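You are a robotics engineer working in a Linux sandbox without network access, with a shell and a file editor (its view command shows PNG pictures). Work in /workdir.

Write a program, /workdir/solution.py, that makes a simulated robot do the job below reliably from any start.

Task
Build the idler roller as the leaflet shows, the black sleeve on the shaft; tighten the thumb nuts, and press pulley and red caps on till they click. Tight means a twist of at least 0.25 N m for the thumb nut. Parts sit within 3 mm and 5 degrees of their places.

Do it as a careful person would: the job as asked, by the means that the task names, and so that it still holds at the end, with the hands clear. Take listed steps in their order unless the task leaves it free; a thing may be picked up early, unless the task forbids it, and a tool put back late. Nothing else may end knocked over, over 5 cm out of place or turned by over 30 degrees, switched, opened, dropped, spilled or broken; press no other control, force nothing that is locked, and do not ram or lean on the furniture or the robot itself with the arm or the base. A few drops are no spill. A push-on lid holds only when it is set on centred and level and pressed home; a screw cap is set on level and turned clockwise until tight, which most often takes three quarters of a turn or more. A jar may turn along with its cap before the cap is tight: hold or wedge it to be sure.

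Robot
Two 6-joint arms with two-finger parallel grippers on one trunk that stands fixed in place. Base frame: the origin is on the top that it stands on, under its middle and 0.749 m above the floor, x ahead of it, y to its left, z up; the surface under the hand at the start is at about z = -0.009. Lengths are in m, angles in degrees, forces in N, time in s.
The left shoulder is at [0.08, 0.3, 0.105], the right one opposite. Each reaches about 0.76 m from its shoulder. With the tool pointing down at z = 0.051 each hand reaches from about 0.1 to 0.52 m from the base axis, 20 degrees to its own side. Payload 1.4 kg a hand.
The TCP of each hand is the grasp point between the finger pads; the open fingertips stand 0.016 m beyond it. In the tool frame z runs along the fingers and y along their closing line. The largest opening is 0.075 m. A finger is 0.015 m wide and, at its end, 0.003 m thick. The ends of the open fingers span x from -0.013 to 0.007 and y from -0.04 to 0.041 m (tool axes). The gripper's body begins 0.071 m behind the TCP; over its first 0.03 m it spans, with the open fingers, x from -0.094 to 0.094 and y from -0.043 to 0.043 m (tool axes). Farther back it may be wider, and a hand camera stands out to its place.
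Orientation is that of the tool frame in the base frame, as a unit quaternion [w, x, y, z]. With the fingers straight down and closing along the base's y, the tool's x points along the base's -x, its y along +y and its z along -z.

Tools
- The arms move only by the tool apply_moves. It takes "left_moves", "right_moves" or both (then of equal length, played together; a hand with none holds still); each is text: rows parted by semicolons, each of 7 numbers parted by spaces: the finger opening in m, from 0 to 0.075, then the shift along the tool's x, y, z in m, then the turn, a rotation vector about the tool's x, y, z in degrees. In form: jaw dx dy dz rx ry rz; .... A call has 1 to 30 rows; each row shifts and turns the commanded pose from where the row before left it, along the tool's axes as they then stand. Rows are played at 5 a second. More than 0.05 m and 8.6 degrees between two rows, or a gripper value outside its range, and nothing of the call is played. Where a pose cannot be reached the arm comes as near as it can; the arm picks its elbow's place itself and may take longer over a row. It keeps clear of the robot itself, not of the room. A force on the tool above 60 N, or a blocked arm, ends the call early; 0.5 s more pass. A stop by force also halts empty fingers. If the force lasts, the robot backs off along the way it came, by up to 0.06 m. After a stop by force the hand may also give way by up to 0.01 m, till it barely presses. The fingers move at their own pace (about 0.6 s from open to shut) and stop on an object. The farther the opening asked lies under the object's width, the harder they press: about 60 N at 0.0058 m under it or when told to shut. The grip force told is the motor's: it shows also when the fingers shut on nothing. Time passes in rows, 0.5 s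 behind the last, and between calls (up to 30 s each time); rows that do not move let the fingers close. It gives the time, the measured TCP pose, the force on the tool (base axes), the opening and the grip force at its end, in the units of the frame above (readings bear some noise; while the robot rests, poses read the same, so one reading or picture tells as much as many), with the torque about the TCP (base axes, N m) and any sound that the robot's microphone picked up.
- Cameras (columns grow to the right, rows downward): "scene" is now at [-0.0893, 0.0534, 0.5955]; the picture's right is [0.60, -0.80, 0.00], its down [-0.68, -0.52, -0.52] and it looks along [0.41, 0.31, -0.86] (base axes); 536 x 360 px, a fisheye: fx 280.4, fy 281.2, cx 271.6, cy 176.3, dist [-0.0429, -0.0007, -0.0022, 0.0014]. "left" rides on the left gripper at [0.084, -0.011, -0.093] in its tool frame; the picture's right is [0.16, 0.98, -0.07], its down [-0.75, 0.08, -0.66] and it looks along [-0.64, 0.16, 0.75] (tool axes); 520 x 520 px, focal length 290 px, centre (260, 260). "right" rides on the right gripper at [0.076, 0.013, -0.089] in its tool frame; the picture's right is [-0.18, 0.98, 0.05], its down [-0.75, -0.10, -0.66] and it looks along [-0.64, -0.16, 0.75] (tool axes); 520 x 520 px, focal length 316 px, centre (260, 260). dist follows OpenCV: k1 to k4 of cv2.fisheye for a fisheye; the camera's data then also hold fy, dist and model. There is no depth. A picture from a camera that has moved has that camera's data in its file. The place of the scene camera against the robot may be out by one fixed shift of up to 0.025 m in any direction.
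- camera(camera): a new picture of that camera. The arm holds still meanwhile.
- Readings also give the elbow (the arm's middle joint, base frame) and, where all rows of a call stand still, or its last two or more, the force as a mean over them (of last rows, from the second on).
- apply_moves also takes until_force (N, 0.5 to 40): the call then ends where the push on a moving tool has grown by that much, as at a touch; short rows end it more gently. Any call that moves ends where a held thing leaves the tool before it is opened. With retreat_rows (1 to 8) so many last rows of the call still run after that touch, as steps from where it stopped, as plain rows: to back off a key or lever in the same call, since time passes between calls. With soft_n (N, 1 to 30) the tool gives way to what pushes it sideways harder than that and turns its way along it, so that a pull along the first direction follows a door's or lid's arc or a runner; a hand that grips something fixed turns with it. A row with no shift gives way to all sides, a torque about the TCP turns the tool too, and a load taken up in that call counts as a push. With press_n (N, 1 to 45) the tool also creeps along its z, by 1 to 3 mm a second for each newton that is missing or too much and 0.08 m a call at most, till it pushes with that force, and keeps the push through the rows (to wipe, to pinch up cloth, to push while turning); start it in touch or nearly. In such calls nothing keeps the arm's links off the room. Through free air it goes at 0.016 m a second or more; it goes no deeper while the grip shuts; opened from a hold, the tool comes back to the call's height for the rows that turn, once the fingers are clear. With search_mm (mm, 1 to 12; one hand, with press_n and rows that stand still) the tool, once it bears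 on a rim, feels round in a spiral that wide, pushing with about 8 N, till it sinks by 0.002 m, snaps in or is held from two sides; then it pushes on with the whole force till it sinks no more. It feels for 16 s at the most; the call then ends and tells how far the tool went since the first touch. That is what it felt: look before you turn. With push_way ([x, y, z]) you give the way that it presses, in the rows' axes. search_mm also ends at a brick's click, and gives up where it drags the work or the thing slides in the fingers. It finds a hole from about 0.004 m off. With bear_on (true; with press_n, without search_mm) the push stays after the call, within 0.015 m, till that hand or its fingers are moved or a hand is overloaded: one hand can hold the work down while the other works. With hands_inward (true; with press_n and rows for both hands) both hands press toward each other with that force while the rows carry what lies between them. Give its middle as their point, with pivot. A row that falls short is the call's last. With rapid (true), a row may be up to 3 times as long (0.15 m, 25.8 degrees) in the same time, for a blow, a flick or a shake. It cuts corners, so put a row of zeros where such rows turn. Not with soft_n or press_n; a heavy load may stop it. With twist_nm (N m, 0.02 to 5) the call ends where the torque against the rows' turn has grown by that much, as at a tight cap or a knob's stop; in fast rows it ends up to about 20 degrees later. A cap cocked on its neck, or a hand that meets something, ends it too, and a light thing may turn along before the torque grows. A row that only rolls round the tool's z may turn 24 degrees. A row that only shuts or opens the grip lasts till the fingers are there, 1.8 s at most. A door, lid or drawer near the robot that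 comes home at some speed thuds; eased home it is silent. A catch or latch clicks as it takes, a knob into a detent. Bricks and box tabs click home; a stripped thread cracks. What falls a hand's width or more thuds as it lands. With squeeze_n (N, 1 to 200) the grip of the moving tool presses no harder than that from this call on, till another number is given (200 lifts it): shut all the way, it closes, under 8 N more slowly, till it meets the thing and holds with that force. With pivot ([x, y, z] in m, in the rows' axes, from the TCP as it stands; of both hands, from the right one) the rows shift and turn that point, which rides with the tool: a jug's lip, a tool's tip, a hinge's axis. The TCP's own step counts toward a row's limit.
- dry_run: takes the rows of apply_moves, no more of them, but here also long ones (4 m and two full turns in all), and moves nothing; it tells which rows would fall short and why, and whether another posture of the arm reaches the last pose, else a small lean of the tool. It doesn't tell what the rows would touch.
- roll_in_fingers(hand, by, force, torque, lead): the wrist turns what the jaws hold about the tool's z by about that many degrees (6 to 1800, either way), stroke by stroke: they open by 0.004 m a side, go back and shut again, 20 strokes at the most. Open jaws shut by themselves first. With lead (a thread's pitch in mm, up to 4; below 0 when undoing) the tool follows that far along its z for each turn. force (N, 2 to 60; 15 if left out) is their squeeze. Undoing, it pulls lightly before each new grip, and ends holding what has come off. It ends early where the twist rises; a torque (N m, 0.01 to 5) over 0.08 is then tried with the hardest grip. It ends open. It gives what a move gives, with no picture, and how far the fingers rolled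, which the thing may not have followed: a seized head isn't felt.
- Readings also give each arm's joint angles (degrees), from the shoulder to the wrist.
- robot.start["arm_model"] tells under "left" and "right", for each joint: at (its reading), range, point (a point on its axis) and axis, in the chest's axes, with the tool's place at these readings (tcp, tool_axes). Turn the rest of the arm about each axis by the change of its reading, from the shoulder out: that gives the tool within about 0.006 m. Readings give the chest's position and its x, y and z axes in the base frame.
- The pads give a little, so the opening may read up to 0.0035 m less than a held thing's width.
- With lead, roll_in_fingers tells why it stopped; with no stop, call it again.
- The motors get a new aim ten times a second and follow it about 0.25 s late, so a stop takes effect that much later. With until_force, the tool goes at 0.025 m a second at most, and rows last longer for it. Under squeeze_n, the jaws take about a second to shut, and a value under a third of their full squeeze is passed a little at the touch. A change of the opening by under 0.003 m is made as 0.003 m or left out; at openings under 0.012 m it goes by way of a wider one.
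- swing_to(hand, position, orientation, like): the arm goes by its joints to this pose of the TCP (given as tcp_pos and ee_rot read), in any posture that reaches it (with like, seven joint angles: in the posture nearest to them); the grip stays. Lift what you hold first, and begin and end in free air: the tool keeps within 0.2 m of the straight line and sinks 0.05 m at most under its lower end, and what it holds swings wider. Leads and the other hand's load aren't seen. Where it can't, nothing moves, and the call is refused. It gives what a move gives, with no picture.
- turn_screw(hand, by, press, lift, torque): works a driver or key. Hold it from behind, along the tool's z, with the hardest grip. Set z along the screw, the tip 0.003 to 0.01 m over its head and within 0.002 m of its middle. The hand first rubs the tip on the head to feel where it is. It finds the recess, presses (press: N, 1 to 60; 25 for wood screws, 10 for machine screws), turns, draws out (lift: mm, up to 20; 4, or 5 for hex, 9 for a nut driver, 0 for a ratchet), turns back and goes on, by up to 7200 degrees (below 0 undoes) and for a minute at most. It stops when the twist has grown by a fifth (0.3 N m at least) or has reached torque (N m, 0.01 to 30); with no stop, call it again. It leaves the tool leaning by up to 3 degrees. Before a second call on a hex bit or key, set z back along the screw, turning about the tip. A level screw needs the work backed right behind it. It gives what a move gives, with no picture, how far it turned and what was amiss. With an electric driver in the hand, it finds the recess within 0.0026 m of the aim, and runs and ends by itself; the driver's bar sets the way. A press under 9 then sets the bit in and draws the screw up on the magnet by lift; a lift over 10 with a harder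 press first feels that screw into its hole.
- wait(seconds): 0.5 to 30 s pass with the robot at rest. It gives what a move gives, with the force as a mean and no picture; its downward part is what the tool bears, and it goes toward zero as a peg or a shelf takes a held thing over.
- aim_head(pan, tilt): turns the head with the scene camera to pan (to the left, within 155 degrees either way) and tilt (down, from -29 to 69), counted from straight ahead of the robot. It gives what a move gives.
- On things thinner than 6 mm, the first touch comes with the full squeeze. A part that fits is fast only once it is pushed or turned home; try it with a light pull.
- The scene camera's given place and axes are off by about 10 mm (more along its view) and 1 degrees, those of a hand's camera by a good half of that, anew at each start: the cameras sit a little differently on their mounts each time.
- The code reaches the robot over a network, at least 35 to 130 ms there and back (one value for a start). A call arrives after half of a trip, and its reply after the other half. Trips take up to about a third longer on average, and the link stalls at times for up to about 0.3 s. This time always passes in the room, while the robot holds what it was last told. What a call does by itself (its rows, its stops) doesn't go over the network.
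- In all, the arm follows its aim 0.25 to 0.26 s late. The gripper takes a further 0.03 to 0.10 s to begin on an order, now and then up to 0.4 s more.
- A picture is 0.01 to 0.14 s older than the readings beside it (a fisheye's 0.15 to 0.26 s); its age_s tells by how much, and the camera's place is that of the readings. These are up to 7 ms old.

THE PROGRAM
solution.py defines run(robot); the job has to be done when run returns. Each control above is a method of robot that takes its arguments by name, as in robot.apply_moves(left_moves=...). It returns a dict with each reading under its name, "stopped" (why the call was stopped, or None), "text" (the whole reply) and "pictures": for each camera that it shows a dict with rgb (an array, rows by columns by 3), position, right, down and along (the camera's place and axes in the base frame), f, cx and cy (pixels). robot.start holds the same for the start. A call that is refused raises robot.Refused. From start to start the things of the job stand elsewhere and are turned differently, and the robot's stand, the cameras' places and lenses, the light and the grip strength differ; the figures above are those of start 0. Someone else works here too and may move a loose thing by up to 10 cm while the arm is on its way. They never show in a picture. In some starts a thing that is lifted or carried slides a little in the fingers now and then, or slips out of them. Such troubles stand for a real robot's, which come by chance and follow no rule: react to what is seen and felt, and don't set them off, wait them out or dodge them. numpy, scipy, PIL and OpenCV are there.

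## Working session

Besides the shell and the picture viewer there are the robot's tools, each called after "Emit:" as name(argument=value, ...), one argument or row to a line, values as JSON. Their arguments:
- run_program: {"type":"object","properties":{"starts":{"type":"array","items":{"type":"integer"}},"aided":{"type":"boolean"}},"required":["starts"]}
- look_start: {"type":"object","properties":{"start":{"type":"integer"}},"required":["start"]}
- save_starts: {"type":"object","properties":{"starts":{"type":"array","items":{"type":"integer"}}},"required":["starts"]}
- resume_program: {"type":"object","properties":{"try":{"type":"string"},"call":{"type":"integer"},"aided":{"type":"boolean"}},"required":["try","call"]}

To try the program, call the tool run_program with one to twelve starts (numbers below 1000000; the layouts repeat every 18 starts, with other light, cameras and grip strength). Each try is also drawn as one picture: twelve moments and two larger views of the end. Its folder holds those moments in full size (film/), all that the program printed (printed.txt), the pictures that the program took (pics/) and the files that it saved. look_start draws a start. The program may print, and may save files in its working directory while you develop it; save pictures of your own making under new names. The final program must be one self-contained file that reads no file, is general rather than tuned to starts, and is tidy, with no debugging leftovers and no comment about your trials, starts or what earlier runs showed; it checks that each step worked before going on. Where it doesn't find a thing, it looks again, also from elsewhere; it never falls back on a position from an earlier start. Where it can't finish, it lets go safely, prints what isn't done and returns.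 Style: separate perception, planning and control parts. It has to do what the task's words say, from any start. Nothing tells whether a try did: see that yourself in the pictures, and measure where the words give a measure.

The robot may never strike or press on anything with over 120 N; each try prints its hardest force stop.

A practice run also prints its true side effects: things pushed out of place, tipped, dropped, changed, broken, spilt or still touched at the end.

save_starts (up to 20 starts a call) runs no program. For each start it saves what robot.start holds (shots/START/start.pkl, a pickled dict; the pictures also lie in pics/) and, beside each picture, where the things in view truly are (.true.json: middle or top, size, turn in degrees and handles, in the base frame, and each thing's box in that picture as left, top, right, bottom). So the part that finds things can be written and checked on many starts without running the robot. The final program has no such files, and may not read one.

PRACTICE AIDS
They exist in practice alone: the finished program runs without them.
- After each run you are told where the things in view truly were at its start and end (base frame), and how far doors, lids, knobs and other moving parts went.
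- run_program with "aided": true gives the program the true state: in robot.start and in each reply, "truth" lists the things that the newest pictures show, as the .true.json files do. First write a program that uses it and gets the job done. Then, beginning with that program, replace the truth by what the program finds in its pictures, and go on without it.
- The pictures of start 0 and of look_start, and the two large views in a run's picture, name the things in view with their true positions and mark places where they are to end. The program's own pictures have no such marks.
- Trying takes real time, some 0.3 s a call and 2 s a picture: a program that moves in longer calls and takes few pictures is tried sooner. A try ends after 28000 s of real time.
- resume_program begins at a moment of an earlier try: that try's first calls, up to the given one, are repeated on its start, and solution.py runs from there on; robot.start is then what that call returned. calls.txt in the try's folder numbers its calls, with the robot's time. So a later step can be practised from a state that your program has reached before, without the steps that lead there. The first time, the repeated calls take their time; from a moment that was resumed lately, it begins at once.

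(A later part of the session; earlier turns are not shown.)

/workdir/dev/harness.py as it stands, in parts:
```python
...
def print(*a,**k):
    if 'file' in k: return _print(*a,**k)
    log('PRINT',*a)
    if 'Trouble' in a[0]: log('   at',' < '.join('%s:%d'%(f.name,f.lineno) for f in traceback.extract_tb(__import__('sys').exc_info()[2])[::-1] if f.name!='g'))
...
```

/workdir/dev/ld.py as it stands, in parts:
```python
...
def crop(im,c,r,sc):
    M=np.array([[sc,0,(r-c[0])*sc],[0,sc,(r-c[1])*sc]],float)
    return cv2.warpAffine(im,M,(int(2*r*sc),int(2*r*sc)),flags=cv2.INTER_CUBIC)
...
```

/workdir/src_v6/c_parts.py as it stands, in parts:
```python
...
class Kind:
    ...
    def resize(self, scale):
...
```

Emit:
run_program(
  starts=[140,141,142,143,144,145,146,147,148,149,155,156],
)

```text
start 140: the program ran to its end; ended at 2278 s after 1389 calls; force stops 0; side effects: none; picture: runs/066_start140/film.png
truly, at the start (base frame, m): bearing bed middle [0.314, -0.187, 0.021], turned -90.0 degrees; bearing shell middle [0.222, 0.218, 0.002], turned 93.0 degrees; bearing shell middle [0.225, 0.16, 0.002], turned 93.0 degrees; bearing shell middle [0.248, 0.108, 0.002], turned 99.0 degrees; bearing shell middle [0.241, 0.052, 0.002], turned 142.0 degrees; idler shaft middle [0.386, 0.14, 0.01], turned 3.0 degrees; roller sleeve middle [0.313, 0.186, 0.015], turned 3.0 degrees; bearing cap middle [0.387, -0.414, 0.007], turned 90.0 degrees; bearing cap middle [0.39, -0.482, 0.007], turned 83.0 degrees; belt pulley middle [0.317, 0.074, 0.015], turned 3.0 degrees; nipple cap middle [0.381, -0.531, 0.001], turned -118.0 degrees; thumb nut middle [0.283, -0.383, 0.004], turned -166.0 degrees; thumb nut middle [0.297, -0.441, 0.004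], turned -39.0 degrees; nipple cap middle [0.41, -0.518, 0.001], turned -141.0 degrees; thumb nut middle [0.288, -0.523, 0.004], turned -145.0 degrees; thumb nut middle [0.281, -0.581, 0.004], turned -149.0 degrees
truly, at the end (base frame, m): bearing bed middle [0.314, -0.187, 0.021], turned -90.0 degrees; bearing shell middle [0.314, -0.245, 0.019], turned -90.0 degrees; bearing shell middle [0.314, -0.13, 0.034], turned 90.0 degrees; bearing shell middle [0.314, -0.245, 0.034], turned 90.0 degrees; roller sleeve middle [0.314, -0.189, 0.026], turned 180.0 degrees; bearing cap middle [0.314, -0.245, 0.04], turned 89.0 degrees; bearing cap middle [0.315, -0.13, 0.04], turned 90.0 degrees; belt pulley middle [0.314, -0.271, 0.026], turned 0.0 degrees; thumb nut middle [0.286, -0.13, 0.049], turned 176.0 degrees; thumb nut middle [0.342, -0.245, 0.049], turned -134.0 degrees; thumb nut middle [0.285, -0.245, 0.049], turned 101.0 degrees; thumb nut middle [0.343, -0.13, 0.049], turned -164.0 degrees; idler cap tray middle [0.344, -0.476, -0.003], turned -90.0 degrees; idler shaft tray middle [0.3, 0.134, 0.003], turned -87.0 degrees
The idler roller is built.

start 141: the program ran to its end; ended at 2171 s after 1359 calls; force stops 0; side effects: none; picture: runs/066_start141/film.png
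truly, at the start (base frame, m): bearing bed middle [0.326, 0.137, 0.029], turned -97.0 degrees; bearing shell middle [0.274, 0.387, 0.01], turned 148.0 degrees; bearing shell middle [0.277, 0.326, 0.01], turned -175.0 degrees; idler shaft middle [0.426, 0.41, 0.018], turned -7.0 degrees; roller sleeve middle [0.36, 0.468, 0.023], turned -7.0 degrees; bearing cap middle [0.397, -0.13, 0.015], turned 138.0 degrees; bearing cap middle [0.42, -0.187, 0.015], turned 104.0 degrees; belt pulley middle [0.346, 0.357, 0.023], turned -7.0 degrees; nipple cap middle [0.403, -0.261, 0.008], turned 45.0 degrees; thumb nut middle [0.299, -0.155, 0.012], turned -22.0 degrees; thumb nut middle [0.336, -0.175, 0.012], turned 160.0 degrees; nipple cap middle [0.459, -0.282, 0.008], turned -23.0 degrees; thumb nut middle [0.36, -0.241, 0.012], turned 167.0 degrees; thumb nut middle [0.348, -0.315, 0.012], turned 90.0 degrees; idler cap tray middle [0.387, -0.212, 0.005], turned -81.0 degrees; idler shaft tray middle [0.34, 0.419, 0.011], turned -97.0 degrees
truly, at the end (base frame, m): bearing bed middle [0.326, 0.136, 0.029], turned -97.0 degrees; bearing shell middle [0.319, 0.079, 0.027], turned 83.0 degrees; bearing shell middle [0.332, 0.194, 0.027], turned 83.0 degrees; bearing shell middle [0.332, 0.194, 0.042], turned -97.0 degrees; bearing shell middle [0.319, 0.079, 0.042], turned -97.0 degrees; idler shaft middle [0.325, 0.131, 0.034], turned -7.0 degrees; roller sleeve middle [0.326, 0.136, 0.034], turned 173.0 degrees; bearing cap middle [0.332, 0.194, 0.048], turned -96.0 degrees; bearing cap middle [0.32, 0.079, 0.048], turned 83.0 degrees; belt pulley middle [0.316, 0.053, 0.034], turned -7.0 degrees; nipple cap middle [0.32, 0.079, 0.06], turned -92.0 degrees;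 thumb nut middle [0.291, 0.082, 0.057], turned 52.0 degrees; thumb nut middle [0.361, 0.191, 0.057], turned -77.0 degrees; nipple cap middle [0.332, 0.194, 0.06], turned 61.0 degrees; thumb nut middle [0.348, 0.076, 0.057], turned -5.0 degrees; thumb nut middle [0.304, 0.197, 0.057], turned -93.0 degrees
The idler roller is built.

start 142: the program ran to its end; ended at 2232 s after 1486 calls; force stops 0; side effects: none; picture: runs/066_start142/film.png
truly, at the start (base frame, m): bearing bed middle [0.384, 0.113, 0.026], turned -148.0 degrees; bearing shell middle [0.596, 0.433, 0.007], turned 47.0 degrees; bearing shell middle [0.556, 0.391, 0.007], turned 47.0 degrees; bearing shell middle [0.519, 0.324, 0.007], turned 110.0 degrees; bearing shell middle [0.465, 0.307, 0.007], turned -31.0 degrees; idler shaft middle [0.651, 0.265, 0.015], turned -43.0 degrees; roller sleeve middle [0.633, 0.347, 0.02], turned -43.0 degrees; bearing cap middle [0.248, -0.085, 0.012], turned 68.0 degrees; bearing cap middle [0.22, -0.14, 0.012], turned -128.0 degrees; belt pulley middle [0.558, 0.269, 0.02], turned -43.0 degrees; thumb nut middle [0.193, -0.029, 0.01], turned 19.0 degrees; thumb nut middle [0.169, -0.056, 0.01], turned 64.0 degrees; thumb nut middle [0.124, -0.105, 0.01], turned -65.0 degrees; thumb nut middle [0.079, -0.165, 0.01], turned -35.0 degrees; idler shaft tray middle [0.589, 0.321, 0.008], turned -133.0 degrees; idler cap tray middle [0.185, -0.119, 0.003], turned -129.0 degrees
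truly, at the end (base frame, m): bearing bed middle [0.384, 0.112, 0.026], turned -148.0 degrees; bearing shell middle [0.431, 0.142, 0.023], turned 32.0 degrees; bearing shell middle [0.337, 0.082, 0.023], turned 32.0 degrees; bearing shell middle [0.431, 0.142, 0.038], turned -147.0 degrees; bearing shell middle [0.337, 0.083, 0.038], turned -148.0 degrees; idler shaft middle [0.38, 0.11, 0.03], turned 122.0 degrees; roller sleeve middle [0.383, 0.112, 0.03], turned 122.0 degrees; bearing cap middle [0.337, 0.082, 0.044], turned 32.0 degrees; bearing cap middle [0.431, 0.142, 0.044], turned -147.0 degrees; belt pulley middle [0.315, 0.069, 0.03], turned 122.0 degrees; thumb nut middle [0.322, 0.106, 0.053], turned -44.0 degrees; thumb nut middle [0.352, 0.059, 0.053], turned -40.0 degrees; nipple cap middle [0.431, 0.142, 0.055], turned -32.0 degrees; thumb nut middle [0.446, 0.119, 0.053], turned -107.0 degrees; thumb nut middle [0.416, 0.165, 0.053], turned 58.0 degrees; idler cap tray middle [0.185, -0.119, 0.003], turned -129.0 degrees
Trouble with finding the bed and the parts: the left camera does not find the bed.
Trouble with the right bearing cap: the cap does not go onto the studs.
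The idler roller is built.

start 143: the program ran to its end; ended at 2648 s after 1779 calls; force stops 0; side effects: none; picture: runs/066_start143/film.png
truly, at the start (base frame, m): bearing bed middle [0.347, 0.16, 0.028], turned -108.0 degrees; bearing shell middle [0.456, 0.59, 0.008], turned 74.0 degrees; bearing shell middle [0.439, 0.533, 0.008], turned 74.0 degrees; bearing shell middle [0.419, 0.473, 0.009], turned 121.0 degrees; bearing shell middle [0.419, 0.422, 0.009], turned -69.0 degrees; idler shaft middle [0.585, 0.461, 0.016], turned -16.0 degrees; roller sleeve middle [0.531, 0.529, 0.021], turned 164.0 degrees; bearing cap middle [0.25, -0.069, 0.013], turned -145.0 degrees; bearing cap middle [0.215, -0.108, 0.013], turned 29.0 degrees; belt pulley middle [0.498, 0.421, 0.021], turned -16.0 degrees; nipple cap middle [0.157, -0.159, 0.007], turned -112.0 degrees; thumb nut middle [0.166, 0.012, 0.011], turned 56.0 degrees; thumb nut middle [0.15, -0.022, 0.011], turned 139.0 degrees; thumb nut middle [0.102, -0.066, 0.011], turned -151.0 degrees; thumb nut middle [0.092, -0.131, 0.011], turned 176.0 degrees; idler cap tray middle [0.173, -0.086, 0.003], turned -123.0 degrees
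truly, at the end (base frame, m): bearing bed middle [0.347, 0.16, 0.028], turned -108.0 degrees; bearing shell middle [0.33, 0.105, 0.025], turned 72.0 degrees; bearing shell middle [0.365, 0.215, 0.041], turned -108.0 degrees; bearing shell middle [0.329, 0.105, 0.041], turned 72.0 degrees; idler shaft middle [0.346, 0.155, 0.033], turned 162.0 degrees; roller sleeve middle [0.347, 0.159, 0.032], turned 162.0 degrees; bearing cap middle [0.365, 0.215, 0.046], turned -108.0 degrees; bearing cap middle [0.33, 0.105, 0.046], turned 72.0 degrees; belt pulley middle [0.321, 0.08, 0.033], turned -18.0 degrees; nipple cap middle [0.33, 0.105, 0.058], turned -57.0 degrees; thumb nut middle [0.302, 0.114, 0.056], turned 79.0 degrees; thumb nut middle [0.357, 0.096, 0.056], turned -150.0 degrees; nipple cap middle [0.365, 0.215, 0.058], turned -31.0 degrees; thumb nut middle [0.338, 0.223, 0.056], turned 167.0 degrees; thumb nut middle [0.392, 0.206, 0.056], turned 120.0 degrees; idler cap tray middle [0.173, -0.086, 0.004], turned -123.0 degrees
Trouble with the right lower shell: stopped in row 5 (left hand): the held thing left the tool; the commanded pose is now the measured one.
Trouble with the sleeve: the sleeve is not where it was.
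Trouble with the right bearing cap: stopped in row 5 (left hand): the held thing left the tool; the commanded pose is now the measured one.
Trouble with the right bearing cap: stopped in row 5 (right hand): the held thing left the tool; the commanded pose is now the measured one.
The idler roller is built.

start 144: the program ran to its end; ended at 1013 s after 689 calls; force stops 0; side effects: none; picture: runs/066_start144/film.png
truly, at the start (base frame, m): bearing bed middle [0.358, 0.183, 0.019], turned -113.0 degrees; bearing shell middle [0.345, 0.482, 0.001], turned 80.0 degrees; bearing shell middle [0.32, 0.425, 0.001], turned -7.0 degrees; bearing shell middle [0.344, 0.379, 0.001], turned 172.0 degrees; idler shaft middle [0.486, 0.431, 0.009], turned -10.0 degrees; roller sleeve middle [0.429, 0.487, 0.013], turned -10.0 degrees; bearing cap middle [0.365, -0.065, 0.006], turned -115.0 degrees; bearing cap middle [0.339, -0.131, 0.006], turned -81.0 degrees; belt pulley middle [0.41, 0.386, 0.013], turned -10.0 degrees; thumb nut middle [0.259, -0.026, 0.004], turned -122.0 degrees; thumb nut middle [0.241, -0.085, 0.004], turned 10.0 degrees; nipple cap middle [0.333, -0.218, 0.001], turned 136.0 degrees; thumb nut middle [0.219, -0.14, 0.004], turned -173.0 degrees; thumb nut middle [0.184, -0.203, 0.004], turned -82.0 degrees; idler shaft tray middle [0.407, 0.443, 0.002], turned -100.0 degrees; idler cap tray middle [0.286, -0.131, -0.003], turned -105.0 degrees
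truly, at the end (base frame, m): bearing bed middle [0.36, 0.181, 0.019], turned -115.0 degrees; bearing shell middle [0.38, 0.23, 0.018], turned 64.0 degrees; bearing shell middle [0.321, 0.425, 0.001], turned -6.0 degrees; bearing shell middle [0.345, 0.379, 0.001], turned 172.0 degrees; idler shaft middle [0.391, 0.234, 0.028], turned -24.0 degrees; roller sleeve middle [0.349, 0.183, 0.017], turned -37.0 degrees; bearing cap middle [0.365, -0.065, 0.006], turned -115.0 degrees; bearing cap middle [0.339, -0.131, 0.006], turned -81.0 degrees; belt pulley middle [0.329, 0.112, 0.019], turned 154.0 degrees; thumb nut middle [0.259, -0.026, 0.004], turned -122.0 degrees; thumb nut middle [0.241, -0.085, 0.004], turned 10.0 degrees; thumb nut middle [0.219, -0.14, 0.004], turned -173.0 degrees; thumb nut middle [0.184, -0.203, 0.004], turned -82.0 degrees; idler shaft tray middle [0.408, 0.444, 0.002], turned -100.0 degrees; idler cap tray middle [0.286, -0.131, -0.003], turned -105.0 degrees
Trouble with the pulley: the shaft is not seen at its place.
Trouble with the pulley: the shaft is not seen at its place.
Trouble with the pulley: the shaft is not seen at its place.
Trouble with the pulley: the shaft is not seen at its place.
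Trouble with the pulley: the shaft is not seen at its place.
Trouble with the pulley: the shaft is not seen at its place.
Trouble with the pulley: the shaft is not seen at its place.
Trouble with the pulley: the shaft is not seen at its place.
Trouble with the pulley: the shaft is not seen at its place.
Trouble with the pulley: the shaft is not seen at its place.
Not done: the pulley, the right upper shell, the left upper shell, the right bearing cap, the left bearing cap, the far right thumb nut, the near right thumb nut, the far left thumb nut, the near left thumb nut, the right red cap, the left red cap.

start 145: the program ran to its end; ended at 2327 s after 1474 calls; force stops 0; side effects: none; picture: runs/066_start145/film.png
truly, at the start (base frame, m): bearing bed middle [0.316, 0.326, 0.021], turned 106.0 degrees; bearing shell middle [0.116, 0.632, 0.002], turned 108.0 degrees; bearing shell middle [0.134, 0.576, 0.002], turned 108.0 degrees; bearing shell middle [0.134, 0.529, 0.002], turned -150.0 degrees; bearing shell middle [0.181, 0.473, 0.002], turned -113.0 degrees; idler shaft middle [0.292, 0.597, 0.01], turned 18.0 degrees; roller sleeve middle [0.21, 0.623, 0.015], turned 18.0 degrees; bearing cap middle [0.345, 0.04, 0.007], turned -100.0 degrees; bearing cap middle [0.377, -0.06, 0.007], turned 120.0 degrees; belt pulley middle [0.243, 0.517, 0.015], turned 18.0 degrees; nipple cap middle [0.376, -0.14, 0.001], turned 142.0 degrees; thumb nut middle [0.261, 0.014, 0.005], turned 112.0 degrees; thumb nut middle [0.284, -0.032, 0.005], turned -132.0 degrees; thumb nut middle [0.292, -0.098, 0.005], turned -164.0 degrees; thumb nut middle [0.296, -0.142, 0.005], turned -115.0 degrees; idler roller leaflet middle [0.558, 0.267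, 0.123], turned -81.0 degrees
truly, at the end (base frame, m): bearing bed middle [0.316, 0.325, 0.021], turned 106.0 degrees; bearing shell middle [0.3, 0.379, 0.019], turned 106.0 degrees; bearing shell middle [0.332, 0.271, 0.034], turned 106.0 degrees; bearing shell middle [0.3, 0.379, 0.034], turned -74.0 degrees; idler shaft middle [0.318, 0.32, 0.026], turned 16.0 degrees; roller sleeve middle [0.316, 0.324, 0.026], turned -164.0 degrees; bearing cap middle [0.332, 0.271, 0.039], turned -74.0 degrees; bearing cap middle [0.301, 0.379, 0.039], turned -73.0 degrees; belt pulley middle [0.339, 0.245, 0.026], turned 16.0 degrees; nipple cap middle [0.301, 0.379, 0.051], turned -129.0 degrees; thumb nut middle [0.359, 0.278, 0.049], turned -1.0 degrees; thumb nut middle [0.305, 0.262, 0.049], turned 107.0 degrees; nipple cap middle [0.332, 0.271, 0.051], turned -30.0 degrees; thumb nut middle [0.327, 0.387, 0.049], turned -6.0 degrees; thumb nut middle [0.273, 0.371, 0.049], turned -165.0 degrees; idler shaft tray middle [0.211, 0.57, 0.003], turned -72.0 degrees
The idler roller is built.

start 146: the program ran to its end; ended at 2341 s after 1485 calls; force stops 0; side effects: none; picture: runs/066_start146/film.png
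truly, at the start (base frame, m): bearing bed middle [0.36, -0.157, 0.023], turned -102.0 degrees; bearing shell middle [0.218, 0.204, 0.006], turned 109.0 degrees; bearing shell middle [0.236, 0.153, 0.006], turned 109.0 degrees; bearing shell middle [0.263, 0.09, 0.006], turned -156.0 degrees; bearing shell middle [0.288, 0.047, 0.006], turned -51.0 degrees; idler shaft middle [0.382, 0.177, 0.013], turned 19.0 degrees; roller sleeve middle [0.305, 0.199, 0.018], turned 19.0 degrees; bearing cap middle [0.472, -0.395, 0.011], turned -72.0 degrees; bearing cap middle [0.478, -0.44, 0.011], turned -64.0 degrees; belt pulley middle [0.338, 0.102, 0.017], turned 19.0 degrees; nipple cap middle [0.442, -0.561, 0.005], turned -150.0 degrees; thumb nut middle [0.345, -0.417, 0.008], turned -102.0 degrees; thumb nut middle [0.357, -0.479, 0.008], turned -137.0 degrees; nipple cap middle [0.51, -0.54, 0.005], turned -162.0 degrees; thumb nut middle [0.361, -0.514, 0.008], turned 96.0 degrees; thumb nut middle [0.385, -0.555, 0.008], turned 85.0 degrees
truly, at the end (base frame, m): bearing bed middle [0.359, -0.158, 0.023], turned -102.0 degrees; bearing shell middle [0.37, -0.107, 0.021], turned 78.0 degrees; bearing shell middle [0.348, -0.21, 0.021], turned 78.0 degrees; bearing shell middle [0.37, -0.107, 0.035], turned -102.0 degrees; bearing shell middle [0.348, -0.21, 0.035], turned -102.0 degrees; idler shaft middle [0.358, -0.163, 0.028], turned 168.0 degrees; roller sleeve middle [0.359, -0.159, 0.027], turned 168.0 degrees; bearing cap middle [0.369, -0.107, 0.04], turned -102.0 degrees; bearing cap middle [0.348, -0.21, 0.04], turned -102.0 degrees; belt pulley middle [0.343, -0.233, 0.028], turned 159.0 degrees; nipple cap middle [0.348, -0.21, 0.051], turned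 117.0 degrees; thumb nut middle [0.374, -0.215, 0.049], turned -27.0 degrees; thumb nut middle [0.395, -0.113, 0.049], turned -123.0 degrees; thumb nut middle [0.323, -0.204, 0.049], turned -163.0 degrees; thumb nut middle [0.345, -0.102, 0.049], turned 89.0 degrees; idler cap tray middle [0.418, -0.481, 0.002], turned -84.0 degrees
Trouble with the left bearing cap: the cap does not go onto the studs.
The idler roller is built.

start 147: the program ran to its end; ended at 2570 s after 1708 calls; force stops 0; side effects: none; picture: runs/066_start147/film.png
truly, at the start (base frame, m): bearing bed middle [0.276, 0.097, 0.026], turned -83.0 degrees; bearing shell middle [0.227, 0.342, 0.009], turned -143.0 degrees; bearing shell middle [0.236, 0.299, 0.009], turned 33.0 degrees; idler shaft middle [0.374, 0.372, 0.016], turned -3.0 degrees; roller sleeve middle [0.312, 0.421, 0.021], turned 177.0 degrees; bearing cap middle [0.357, -0.149, 0.014], turned -35.0 degrees; bearing cap middle [0.365, -0.218, 0.014], turned 114.0 degrees; belt pulley middle [0.304, 0.319, 0.021], turned -3.0 degrees; nipple cap middle [0.351, -0.29, 0.009], turned -134.0 degrees; thumb nut middle [0.241, -0.15, 0.012], turned -171.0 degrees; thumb nut middle [0.261, -0.209, 0.012], turned -86.0 degrees; nipple cap middle [0.429, -0.268, 0.009], turned 6.0 degrees; thumb nut middle [0.269, -0.272, 0.012], turned -3.0 degrees; thumb nut middle [0.254, -0.35, 0.012], turned -164.0 degrees; idler cap tray middle [0.324, -0.246, 0.006], turned -81.0 degrees; idler shaft tray middle [0.295, 0.375, 0.01], turned -93.0 degrees
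truly, at the end (base frame, m): bearing bed middle [0.276, 0.095, 0.026], turned -83.0 degrees; bearing shell middle [0.269, 0.147, 0.024], turned 97.0 degrees; bearing shell middle [0.282, 0.043, 0.038], turned 97.0 degrees; bearing shell middle [0.269, 0.147, 0.038], turned 97.0 degrees; idler shaft middle [0.276, 0.09, 0.031], turned 8.0 degrees; roller sleeve middle [0.276, 0.095, 0.031], turned 7.0 degrees; bearing cap middle [0.269, 0.147, 0.044], turned 98.0 degrees; bearing cap middle [0.282, 0.043, 0.044], turned 97.0 degrees; belt pulley middle [0.285, 0.019, 0.031], turned 7.0 degrees; thumb nut middle [0.257, 0.04, 0.052], turned 129.0 degrees; thumb nut middle [0.308, 0.046, 0.052], turned -120.0 degrees; thumb nut middle [0.295, 0.15, 0.052], turned 111.0 degrees; thumb nut middle [0.243, 0.144, 0.052], turned -4.0 degrees; idler shaft tray middle [0.296, 0.375, 0.01], turned -93.0 degrees; idler cap tray middle [0.324, -0.246, 0.006], turned -80.0 degrees
Trouble with the right upper shell: stopped in row 5 (left hand): the held thing left the tool; the commanded pose is now the measured one.
The idler roller is built.

start 148: the program ran to its end; ended at 2714 s after 1665 calls; force stops 0; side effects: none; picture: runs/066_start148/film.png
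truly, at the start (base frame, m): bearing bed middle [0.328, 0.081, 0.028], turned -95.0 degrees; bearing shell middle [0.285, 0.381, 0.008], turned 92.0 degrees; bearing shell middle [0.282, 0.33, 0.009], turned 114.0 degrees; bearing shell middle [0.271, 0.269, 0.009], turned 67.0 degrees; idler shaft middle [0.448, 0.357, 0.016], turned -178.0 degrees; roller sleeve middle [0.374, 0.405, 0.021], turned 2.0 degrees; bearing cap middle [0.378, -0.202, 0.014], turned 43.0 degrees; bearing cap middle [0.353, -0.271, 0.014], turned -150.0 degrees; belt pulley middle [0.376, 0.292, 0.021], turned 2.0 degrees; nipple cap middle [0.327, -0.334, 0.007], turned -38.0 degrees; thumb nut middle [0.268, -0.171, 0.011], turned 73.0 degrees; thumb nut middle [0.274, -0.232, 0.011], turned 124.0 degrees; nipple cap middle [0.41, -0.33, 0.007], turned -151.0 degrees; thumb nut middle [0.267, -0.299, 0.011], turned 73.0 degrees; thumb nut middle [0.256, -0.363, 0.011], turned -113.0 degrees; idler shaft tray middle [0.36, 0.353, 0.009], turned -88.0 degrees
truly, at the end (base frame, m): bearing bed middle [0.328, 0.079, 0.028], turned -94.0 degrees; bearing shell middle [0.324, 0.021, 0.025], turned 86.0 degrees; bearing shell middle [0.324, 0.021, 0.041], turned -94.0 degrees; bearing shell middle [0.332, 0.137, 0.041], turned -94.0 degrees; idler shaft middle [0.328, 0.074, 0.033], turned -4.0 degrees; roller sleeve middle [0.328, 0.078, 0.032], turned 176.0 degrees; bearing cap middle [0.332, 0.137, 0.046], turned -94.0 degrees; bearing cap middle [0.324, 0.021, 0.046], turned 86.0 degrees; belt pulley middle [0.322, -0.005, 0.033], turned -4.0 degrees; nipple cap middle [0.324, 0.021, 0.059], turned -20.0 degrees; thumb nut middle [0.295, 0.023, 0.056], turned 35.0 degrees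; thumb nut middle [0.353, 0.019, 0.056], turned 148.0 degrees; nipple cap middle [0.332, 0.137, 0.059], turned -3.0 degrees; thumb nut middle [0.304, 0.139, 0.056], turned 36.0 degrees; thumb nut middle [0.361, 0.135, 0.056], turned -122.0 degrees; idler shaft tray middle [0.358, 0.353, 0.009], turned -88.0 degrees
Trouble with the near right thumb nut: the thumb nut is not where it was.
The idler roller is built.

start 149: the program ran to its end; ended at 2022 s after 1330 calls; force stops 0; side effects: none; picture: runs/066_start149/film.png
truly, at the start (base frame, m): bearing bed middle [0.328, 0.126, 0.019], turned -94.0 degrees; bearing shell middle [0.25, 0.398, 0.001], turned -86.0 degrees; bearing shell middle [0.21, 0.345, 0.001], turned -104.0 degrees; idler shaft middle [0.393, 0.395, 0.009], turned -10.0 degrees; roller sleeve middle [0.336, 0.453, 0.013], turned -10.0 degrees; bearing cap middle [0.397, -0.064, 0.006], turned -58.0 degrees; bearing cap middle [0.452, -0.122, 0.006], turned 174.0 degrees; belt pulley middle [0.316, 0.35, 0.013], turned -10.0 degrees; nipple cap middle [0.422, -0.193, 0.0], turned 83.0 degrees; thumb nut middle [0.315, -0.108, 0.004], turned -114.0 degrees; thumb nut middle [0.341, -0.15, 0.004], turned 14.0 degrees; nipple cap middle [0.497, -0.197, 0.0], turned -50.0 degrees; thumb nut middle [0.345, -0.19, 0.004], turned 7.0 degrees; thumb nut middle [0.358, -0.23, 0.004], turned 99.0 degrees; idler shaft tray middle [0.314, 0.408, 0.002], turned -100.0 degrees; idler cap tray middle [0.394, -0.157, -0.003], turned -67.0 degrees
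truly, at the end (base frame, m): bearing bed middle [0.327, 0.126, 0.019], turned -94.0 degrees; bearing shell middle [0.323, 0.072, 0.017], turned 86.0 degrees; bearing shell middle [0.323, 0.072, 0.031], turned 86.0 degrees; bearing shell middle [0.331, 0.179, 0.031], turned 86.0 degrees; idler shaft middle [0.327, 0.121, 0.024], turned 176.0 degrees; roller sleeve middle [0.327, 0.125, 0.023], turned 176.0 degrees; bearing cap middle [0.332, 0.179, 0.037], turned 86.0 degrees; bearing cap middle [0.323, 0.072, 0.037], turned 86.0 degrees; belt pulley middle [0.321, 0.047, 0.024], turned 176.0 degrees; nipple cap middle [0.323, 0.072, 0.048], turned 89.0 degrees; thumb nut middle [0.35, 0.07, 0.046], turned 55.0 degrees; thumb nut middle [0.305, 0.181, 0.046], turned 94.0 degrees; nipple cap middle [0.332, 0.179, 0.048], turned 129.0 degrees; thumb nut middle [0.358, 0.177, 0.046], turned 80.0 degrees; thumb nut middle [0.297, 0.074, 0.046], turned 159.0 degrees; idler shaft tray middle [0.313, 0.408, 0.002], turned -100.0 degrees
The idler roller is built.

start 155: the program ran to its end; ended at 2024 s after 1332 calls; force stops 0; side effects: none; picture: runs/066_start155/film.png
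truly, at the start (base frame, m): bearing bed middle [0.368, -0.191, 0.022], turned 105.0 degrees; bearing shell middle [0.245, 0.204, 0.004], turned 93.0 degrees; bearing shell middle [0.248, 0.148, 0.004], turned 93.0 degrees; bearing shell middle [0.23, 0.098, 0.004], turned 165.0 degrees; bearing shell middle [0.27, 0.039, 0.004], turned -131.0 degrees; idler shaft middle [0.4, 0.13, 0.011], turned 3.0 degrees; roller sleeve middle [0.331, 0.173, 0.016], turned 3.0 degrees; bearing cap middle [0.398, -0.428, 0.009], turned -141.0 degrees; bearing cap middle [0.357, -0.486, 0.009], turned -72.0 degrees; belt pulley middle [0.336, 0.068, 0.016], turned 3.0 degrees; nipple cap middle [0.352, -0.543, 0.003], turned 15.0 degrees; thumb nut middle [0.292, -0.431, 0.006], turned -119.0 degrees; thumb nut middle [0.274, -0.467, 0.006], turned 35.0 degrees; nipple cap middle [0.39, -0.573, 0.003], turned -32.0 degrees; thumb nut middle [0.286, -0.508, 0.006], turned 105.0 degrees; thumb nut middle [0.288, -0.554, 0.006], turned -41.0 degrees
truly, at the end (base frame, m): bearing bed middle [0.368, -0.191, 0.022], turned 105.0 degrees; bearing shell middle [0.354, -0.139, 0.034], turned 105.0 degrees; bearing shell middle [0.382, -0.244, 0.034], turned 105.0 degrees; bearing shell middle [0.354, -0.139, 0.02], turned 105.0 degrees; idler shaft middle [0.369, -0.196, 0.026], turned -165.0 degrees; roller sleeve middle [0.368, -0.192, 0.026], turned -165.0 degrees; bearing cap middle [0.354, -0.139, 0.039], turned -75.0 degrees; bearing cap middle [0.382, -0.244, 0.039], turned -75.0 degrees; belt pulley middle [0.387, -0.267, 0.026], turned 15.0 degrees; thumb nut middle [0.407, -0.237, 0.048], turned -69.0 degrees; thumb nut middle [0.355, -0.251, 0.048], turned 73.0 degrees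; nipple cap middle [0.354, -0.139, 0.051], turned 29.0 degrees; thumb nut middle [0.328, -0.146, 0.048], turned -174.0 degrees; thumb nut middle [0.38, -0.132, 0.048], turned 37.0 degrees; idler cap tray middle [0.33, -0.493, -0.001], turned -97.0 degrees; idler shaft tray middle [0.319, 0.125, 0.005], turned -87.0 degrees
Trouble with the near right thumb nut: the thumb nut is not where it was.
The idler roller is built.

start 156: the program ran to its end; ended at 2167 s after 1426 calls; force stops 0; side effects: none; picture: runs/066_start156/film.png
truly, at the start (base frame, m): bearing bed middle [0.243, -0.221, 0.025], turned -107.0 degrees; bearing shell middle [0.168, 0.14, 0.008], turned 84.0 degrees; bearing shell middle [0.195, 0.088, 0.007], turned 94.0 degrees; bearing shell middle [0.177, 0.04, 0.008], turned 67.0 degrees; bearing shell middle [0.22, -0.016, 0.008], turned -173.0 degrees; idler shaft middle [0.343, 0.072, 0.015], turned 4.0 degrees; roller sleeve middle [0.274, 0.113, 0.019], turned 4.0 degrees; bearing cap middle [0.274, -0.434, 0.012], turned 80.0 degrees; bearing cap middle [0.301, -0.502, 0.012], turned 169.0 degrees; belt pulley middle [0.28, 0.011, 0.019], turned 4.0 degrees; thumb nut middle [0.186, -0.473, 0.01], turned 63.0 degrees; thumb nut middle [0.178, -0.527, 0.01], turned 162.0 degrees; thumb nut middle [0.147, -0.614, 0.01], turned -49.0 degrees; idler roller leaflet middle [0.505, -0.395, 0.13], turned -94.0 degrees; idler shaft tray middle [0.264, 0.066, 0.008], turned -86.0 degrees; idler cap tray middle [0.23, -0.522, 0.003], turned -99.0 degrees
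truly, at the end (base frame, m): bearing bed middle [0.242, -0.222, 0.025], turned -108.0 degrees; bearing shell middle [0.258, -0.171, 0.023], turned -108.0 degrees; bearing shell middle [0.226, -0.272, 0.023], turned -108.0 degrees; idler shaft middle [0.241, -0.226, 0.03], turned 162.0 degrees; roller sleeve middle [0.242, -0.222, 0.029], turned 162.0 degrees; bearing cap middle [0.258, -0.172, 0.042], turned 73.0 degrees; bearing cap middle [0.226, -0.272, 0.042], turned -108.0 degrees; belt pulley middle [0.219, -0.295, 0.03], turned 162.0 degrees; nipple cap middle [0.226, -0.272, 0.053], turned -57.0 degrees; thumb nut middle [0.233, -0.163, 0.051], turned -3.0 degrees; thumb nut middle [0.283, -0.179, 0.051], turned 151.0 degrees; nipple cap middle [0.258, -0.172, 0.053], turned -87.0 degrees; thumb nut middle [0.251, -0.28, 0.051], turned 114.0 degrees; thumb nut middle [0.202, -0.264, 0.051], turned 62.0 degrees; idler cap tray middle [0.23, -0.522, 0.003], turned -99.0 degrees; idler roller leaflet middle [0.505, -0.395, 0.13], turned -94.0 degrees
Trouble with the pulley: a pose was out of reach.
The idler roller is built.
```

```bash
cd /workdir; cp solution.py solution_066.py; ls runs/066_start146 runs/066_start146/film; ls runs/066_start146/pics | tail -5; python -c "
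from PIL import Image
print(Image.open('runs/066_start146/film.png').size)"
```

```text
runs/066_start146:
calls.txt
film
film.png
pics
printed.txt
solution.py

runs/066_start146/film:
00_0s.png
01_63s.png
02_110s.png
03_226s.png
04_355s.png
05_618s.png
06_763s.png
07_1056s.png
08_1303s.png
09_1791s.png
10_2095s.png
11_2341s.png
949_right.png
966_right.json
966_right.png
983_right.json
983_right.png
(1280, 1000)
```

View /workdir/runs/066_start146/film.png

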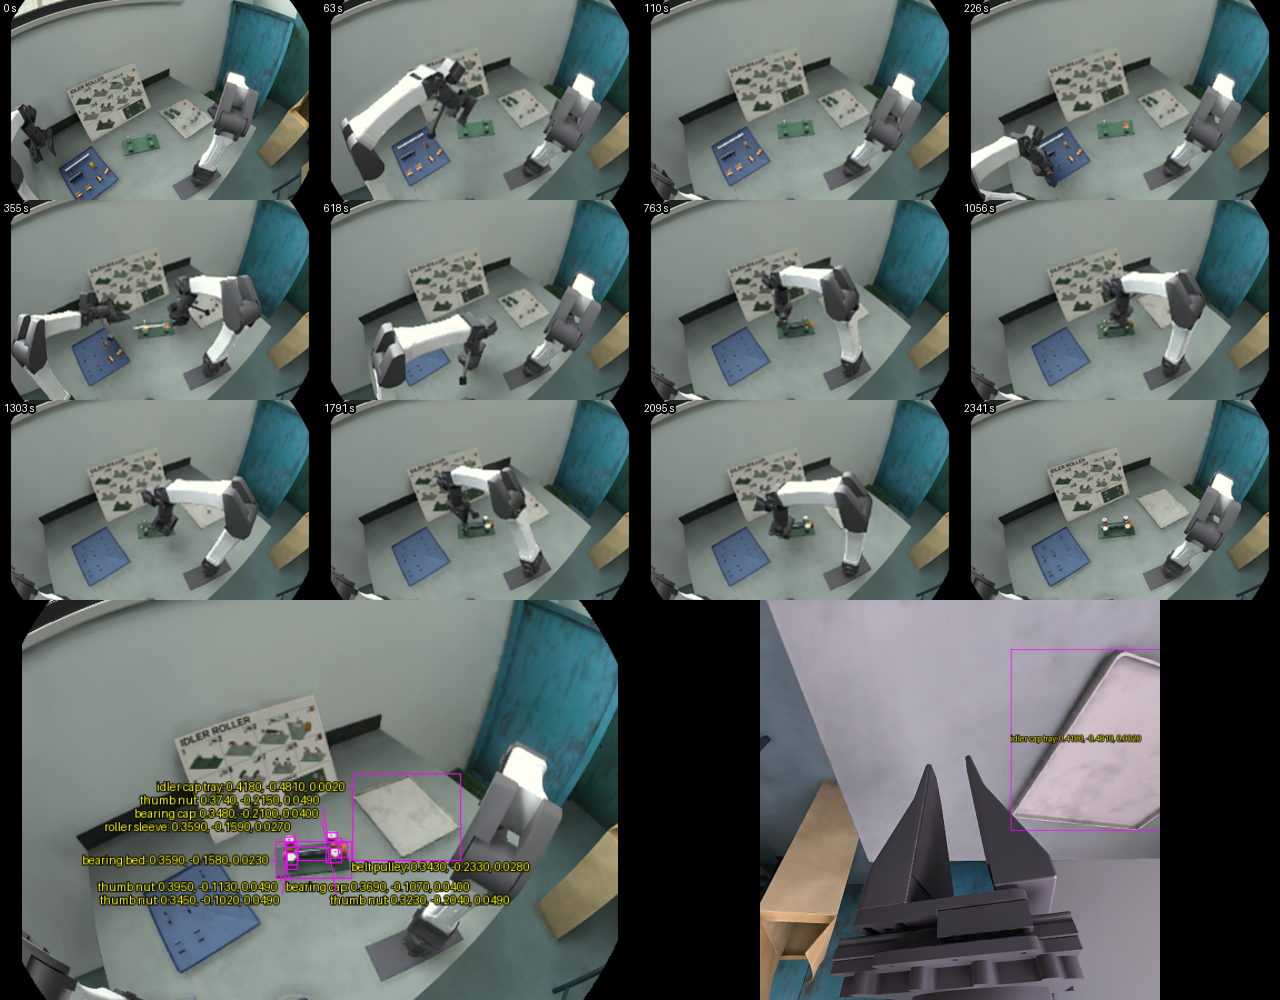

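```bash
cd /workdir && cat > dev/lastpics.py <<'EOF'
# lastpics.py RUNPREFIX [back] : montage of the last hand picture of each try
import glob,sys,os
from PIL import Image,ImageDraw
D=sorted(glob.glob('/workdir/runs/'+sys.argv[1]+'*'));back=int(sys.argv[2]) if len(sys.argv)>2 else 1
S=400;M=Image.new('RGB',(4*S,(len(D)+3)//4*300))
for i,d in enumerate(D):
    f=sorted(glob.glob(d+'/pics/*.png'),key=lambda p:int(os.path.basename(p).split('_')[0]))[-back]
    im=Image.open(f).convert('RGB').crop((0,0,520,390)).resize((S,300),Image.LANCZOS);ImageDraw.Draw(im).text((3,3),d[-3:]+' '+os.path.basename(f),fill='yellow');M.paste(im,(i%4*S,i//4*300))
M.save('/workdir/v/a.png')
EOF
python dev/lastpics.py 066; head -5 runs/066_start146/calls.txt | cut -c1-200; for d in runs/066*; do echo -n "$(grep -ci 'snap\|click' $d/calls.txt) "; done
```

```text
1 0.8 s swing_to
2 2.0 s apply_moves
3 2.2 s camera
4 4.2 s apply_moves
5 4.3 s camera
0 0 0 0 0 0 0 0 0 0 0 0 
```

View /workdir/v/a.png

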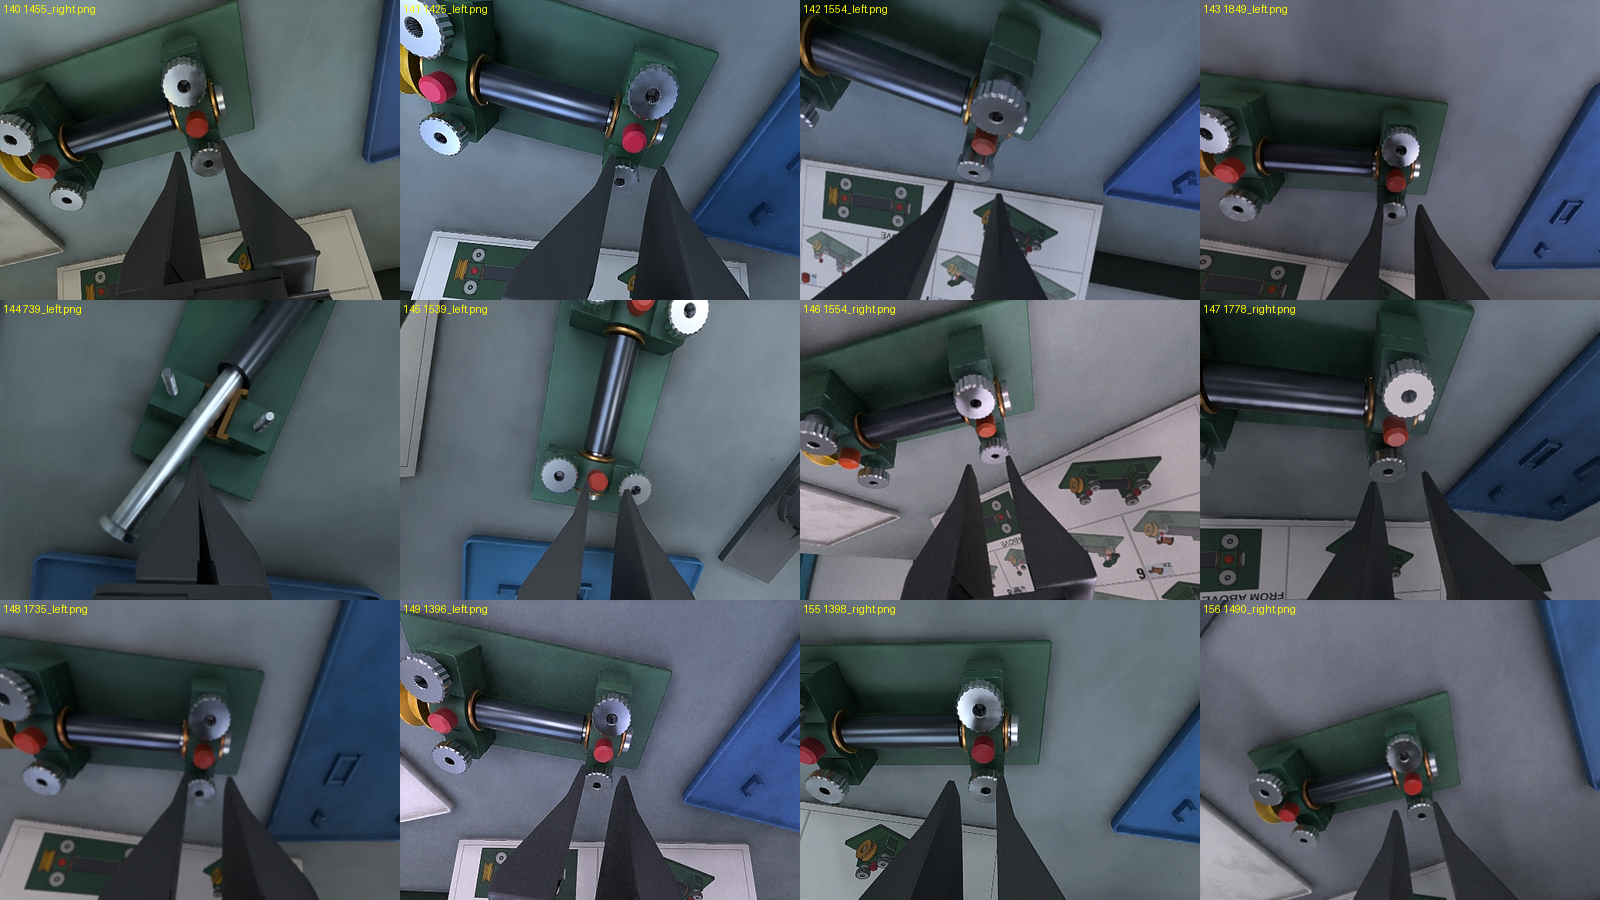

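```bash
cd /workdir && ls runs/066_start144/pics/*.png | xargs -n1 basename | sed 's/.png//; s/_left/l/; s/_right/r/' | sort -n | tr '\n' ' '; echo; ls runs/066_start146/pics/*.png | xargs -n1 basename | sed 's/.png//; s/_left/l/; s/_right/r/' | sort -n | awk '$1+0>380 && $1+0<720' | tr '\n' ' '; cat > dev/pics.py <<'EOF'
# pics.py RUN cols size n1 n2 ... : montage of raw pictures by their file numbers
import glob,sys,os
from PIL import Image,ImageDraw
c,S=int(sys.argv[2]),int(sys.argv[3]);N=sys.argv[4:];M=Image.new('RGB',(c*S,(len(N)+c-1)//c*S))
for i,n in enumerate(N):
    f=glob.glob('/workdir/runs/%s/pics/%03d_*.png'%(sys.argv[1],int(n)))[0]
    im=Image.open(f).convert('RGB').resize((S,S),Image.LANCZOS);ImageDraw.Draw(im).text((3,3),os.path.basename(f),fill='yellow');M.paste(im,(i%c*S,i//c*S))
M.save('/workdir/v/a.png')
EOF
echo; ls runs/066_start144/film; cat runs/066_start144/pics/739_left.json | head -c 400
```

```text
000_scene 000l 000r 003l 005l 008l 013r 015r 017r 021_scene 023_scene 029l 033l 036l 040l 043l 051r 055r 059r 062r 066r 070r 073r 077r 085l 091r 095r 099r 102r 109l 112l 116l 119l 123l 127l 128l 130l 132l 135l 139l 141l 143l 149l 152l 153l 155l 158l 161l 164l 166l 170l 175l 179l 182l 185l 189l 190l 192l 194l 207l 210l 213l 216l 222l 226l 227l 229l 231l 235l 240l 249l 256r 257r 259r 263r 268r 271r 273r 278l 280l 282l 286r 293r 337r 343l 344l 346l 348l 353l 356l 364l 365l 368l 375r 378r 381r 385r 386r 388r 390r 395r 398r 400r 404l 406l 408l 418r 427r 433l 439r 440r 442r 446r 447r 454r 457r 459r 463l 465l 467l 477r 487r 493l 499r 500r 502r 505r 509r 512r 514r 519l 521l 523l 532r 541r 547l 552r 553r 555r 558r 562r 565r 567r 572l 574l 576l 584r 588r 629r 633l 635l 637l 647l 650l 653l 655l 657l 663l 666l 669l 671l 673l 680l 683l 686l 688l 690l 696l 699l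 702l 704l 706l 713l 716l 719l 721l 723l 729l 732l 735l 737l 739l 
382l 391r 393r 395r 415r 416r 418r 420r 424r 427r 429r 431r 437r 442l 443l 445l 447l 452l 456l 464l 470r 471r 473r 475r 480r 483r 485r 490r 496r 499r 500r 502r 505r 510r 513r 515r 522r 524r 531r 534r 535r 537r 540r 544r 547r 549r 556r 560r 587r 596r 600r 603r 604r 606r 608r 613r 616r 618r 623r 630r 634r 635r 637r 640r 644r 647r 649r 672r 681r 691r 700r 711r 
00_0s.png
01_27s.png
02_69s.png
03_118s.png
04_173s.png
05_242s.png
06_341s.png
07_476s.png
08_627s.png
09_778s.png
10_912s.png
11_1013s.png
{"position": [0.3901, 0.2662, 0.1578], "right": [-0.9976, 0.0673, -0.021], "down": [0.066, 0.9961, 0.0569], "along": [0.0248, 0.0554, -0.9981], "f": 308.9, "cx": 260.0, "cy": 260.0, "age_s": 0.046}
```

```bash
cd /workdir && python dev/pics.py 066_start144 5 300 337 408 418 427 433 467 487 523 541 576 584 588 629 633 647; cat runs/066_start144/printed.txt | head -8; sed -n '545,590p' runs/066_start144/calls.txt | awk '{printf "%s:%s:%s ", $1,$2,substr($4,1,1)}'
```

```text
Trouble with the pulley: the shaft is not seen at its place.
Trouble with the pulley: the shaft is not seen at its place.
Trouble with the pulley: the shaft is not seen at its place.
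Trouble with the pulley: the shaft is not seen at its place.
Trouble with the pulley: the shaft is not seen at its place.
Trouble with the pulley: the shaft is not seen at its place.
Trouble with the pulley: the shaft is not seen at its place.
Trouble with the pulley: the shaft is not seen at its place.
545:803.6:a 546:804.8:a 547:806.0:a 548:807.1:a 549:808.3:a 550:809.5:a 551:810.6:a 552:811.8:a 553:813.0:a 554:814.1:a 555:815.3:a 556:816.5:a 557:817.6:a 558:818.8:a 559:820.0:a 560:821.2:a 561:822.3:a 562:823.5:a 563:824.7:a 564:825.9:a 565:827.0:a 566:828.2:a 567:829.4:a 568:830.5:a 569:831.7:a 570:832.9:a 571:833.6:a 572:836.2:a 573:837.0:a 574:837.8:a 575:839.1:a 576:840.9:a 577:841.0:c 578:842.9:s 579:846.5:a 580:847.3:s 581:847.3:c 582:849.4:a 583:849.5:c 584:851.6:a 585:851.6:c 586:852.9:a 587:855.5:a 588:856.7:a 589:858.5:a 590:859.3:s 
```

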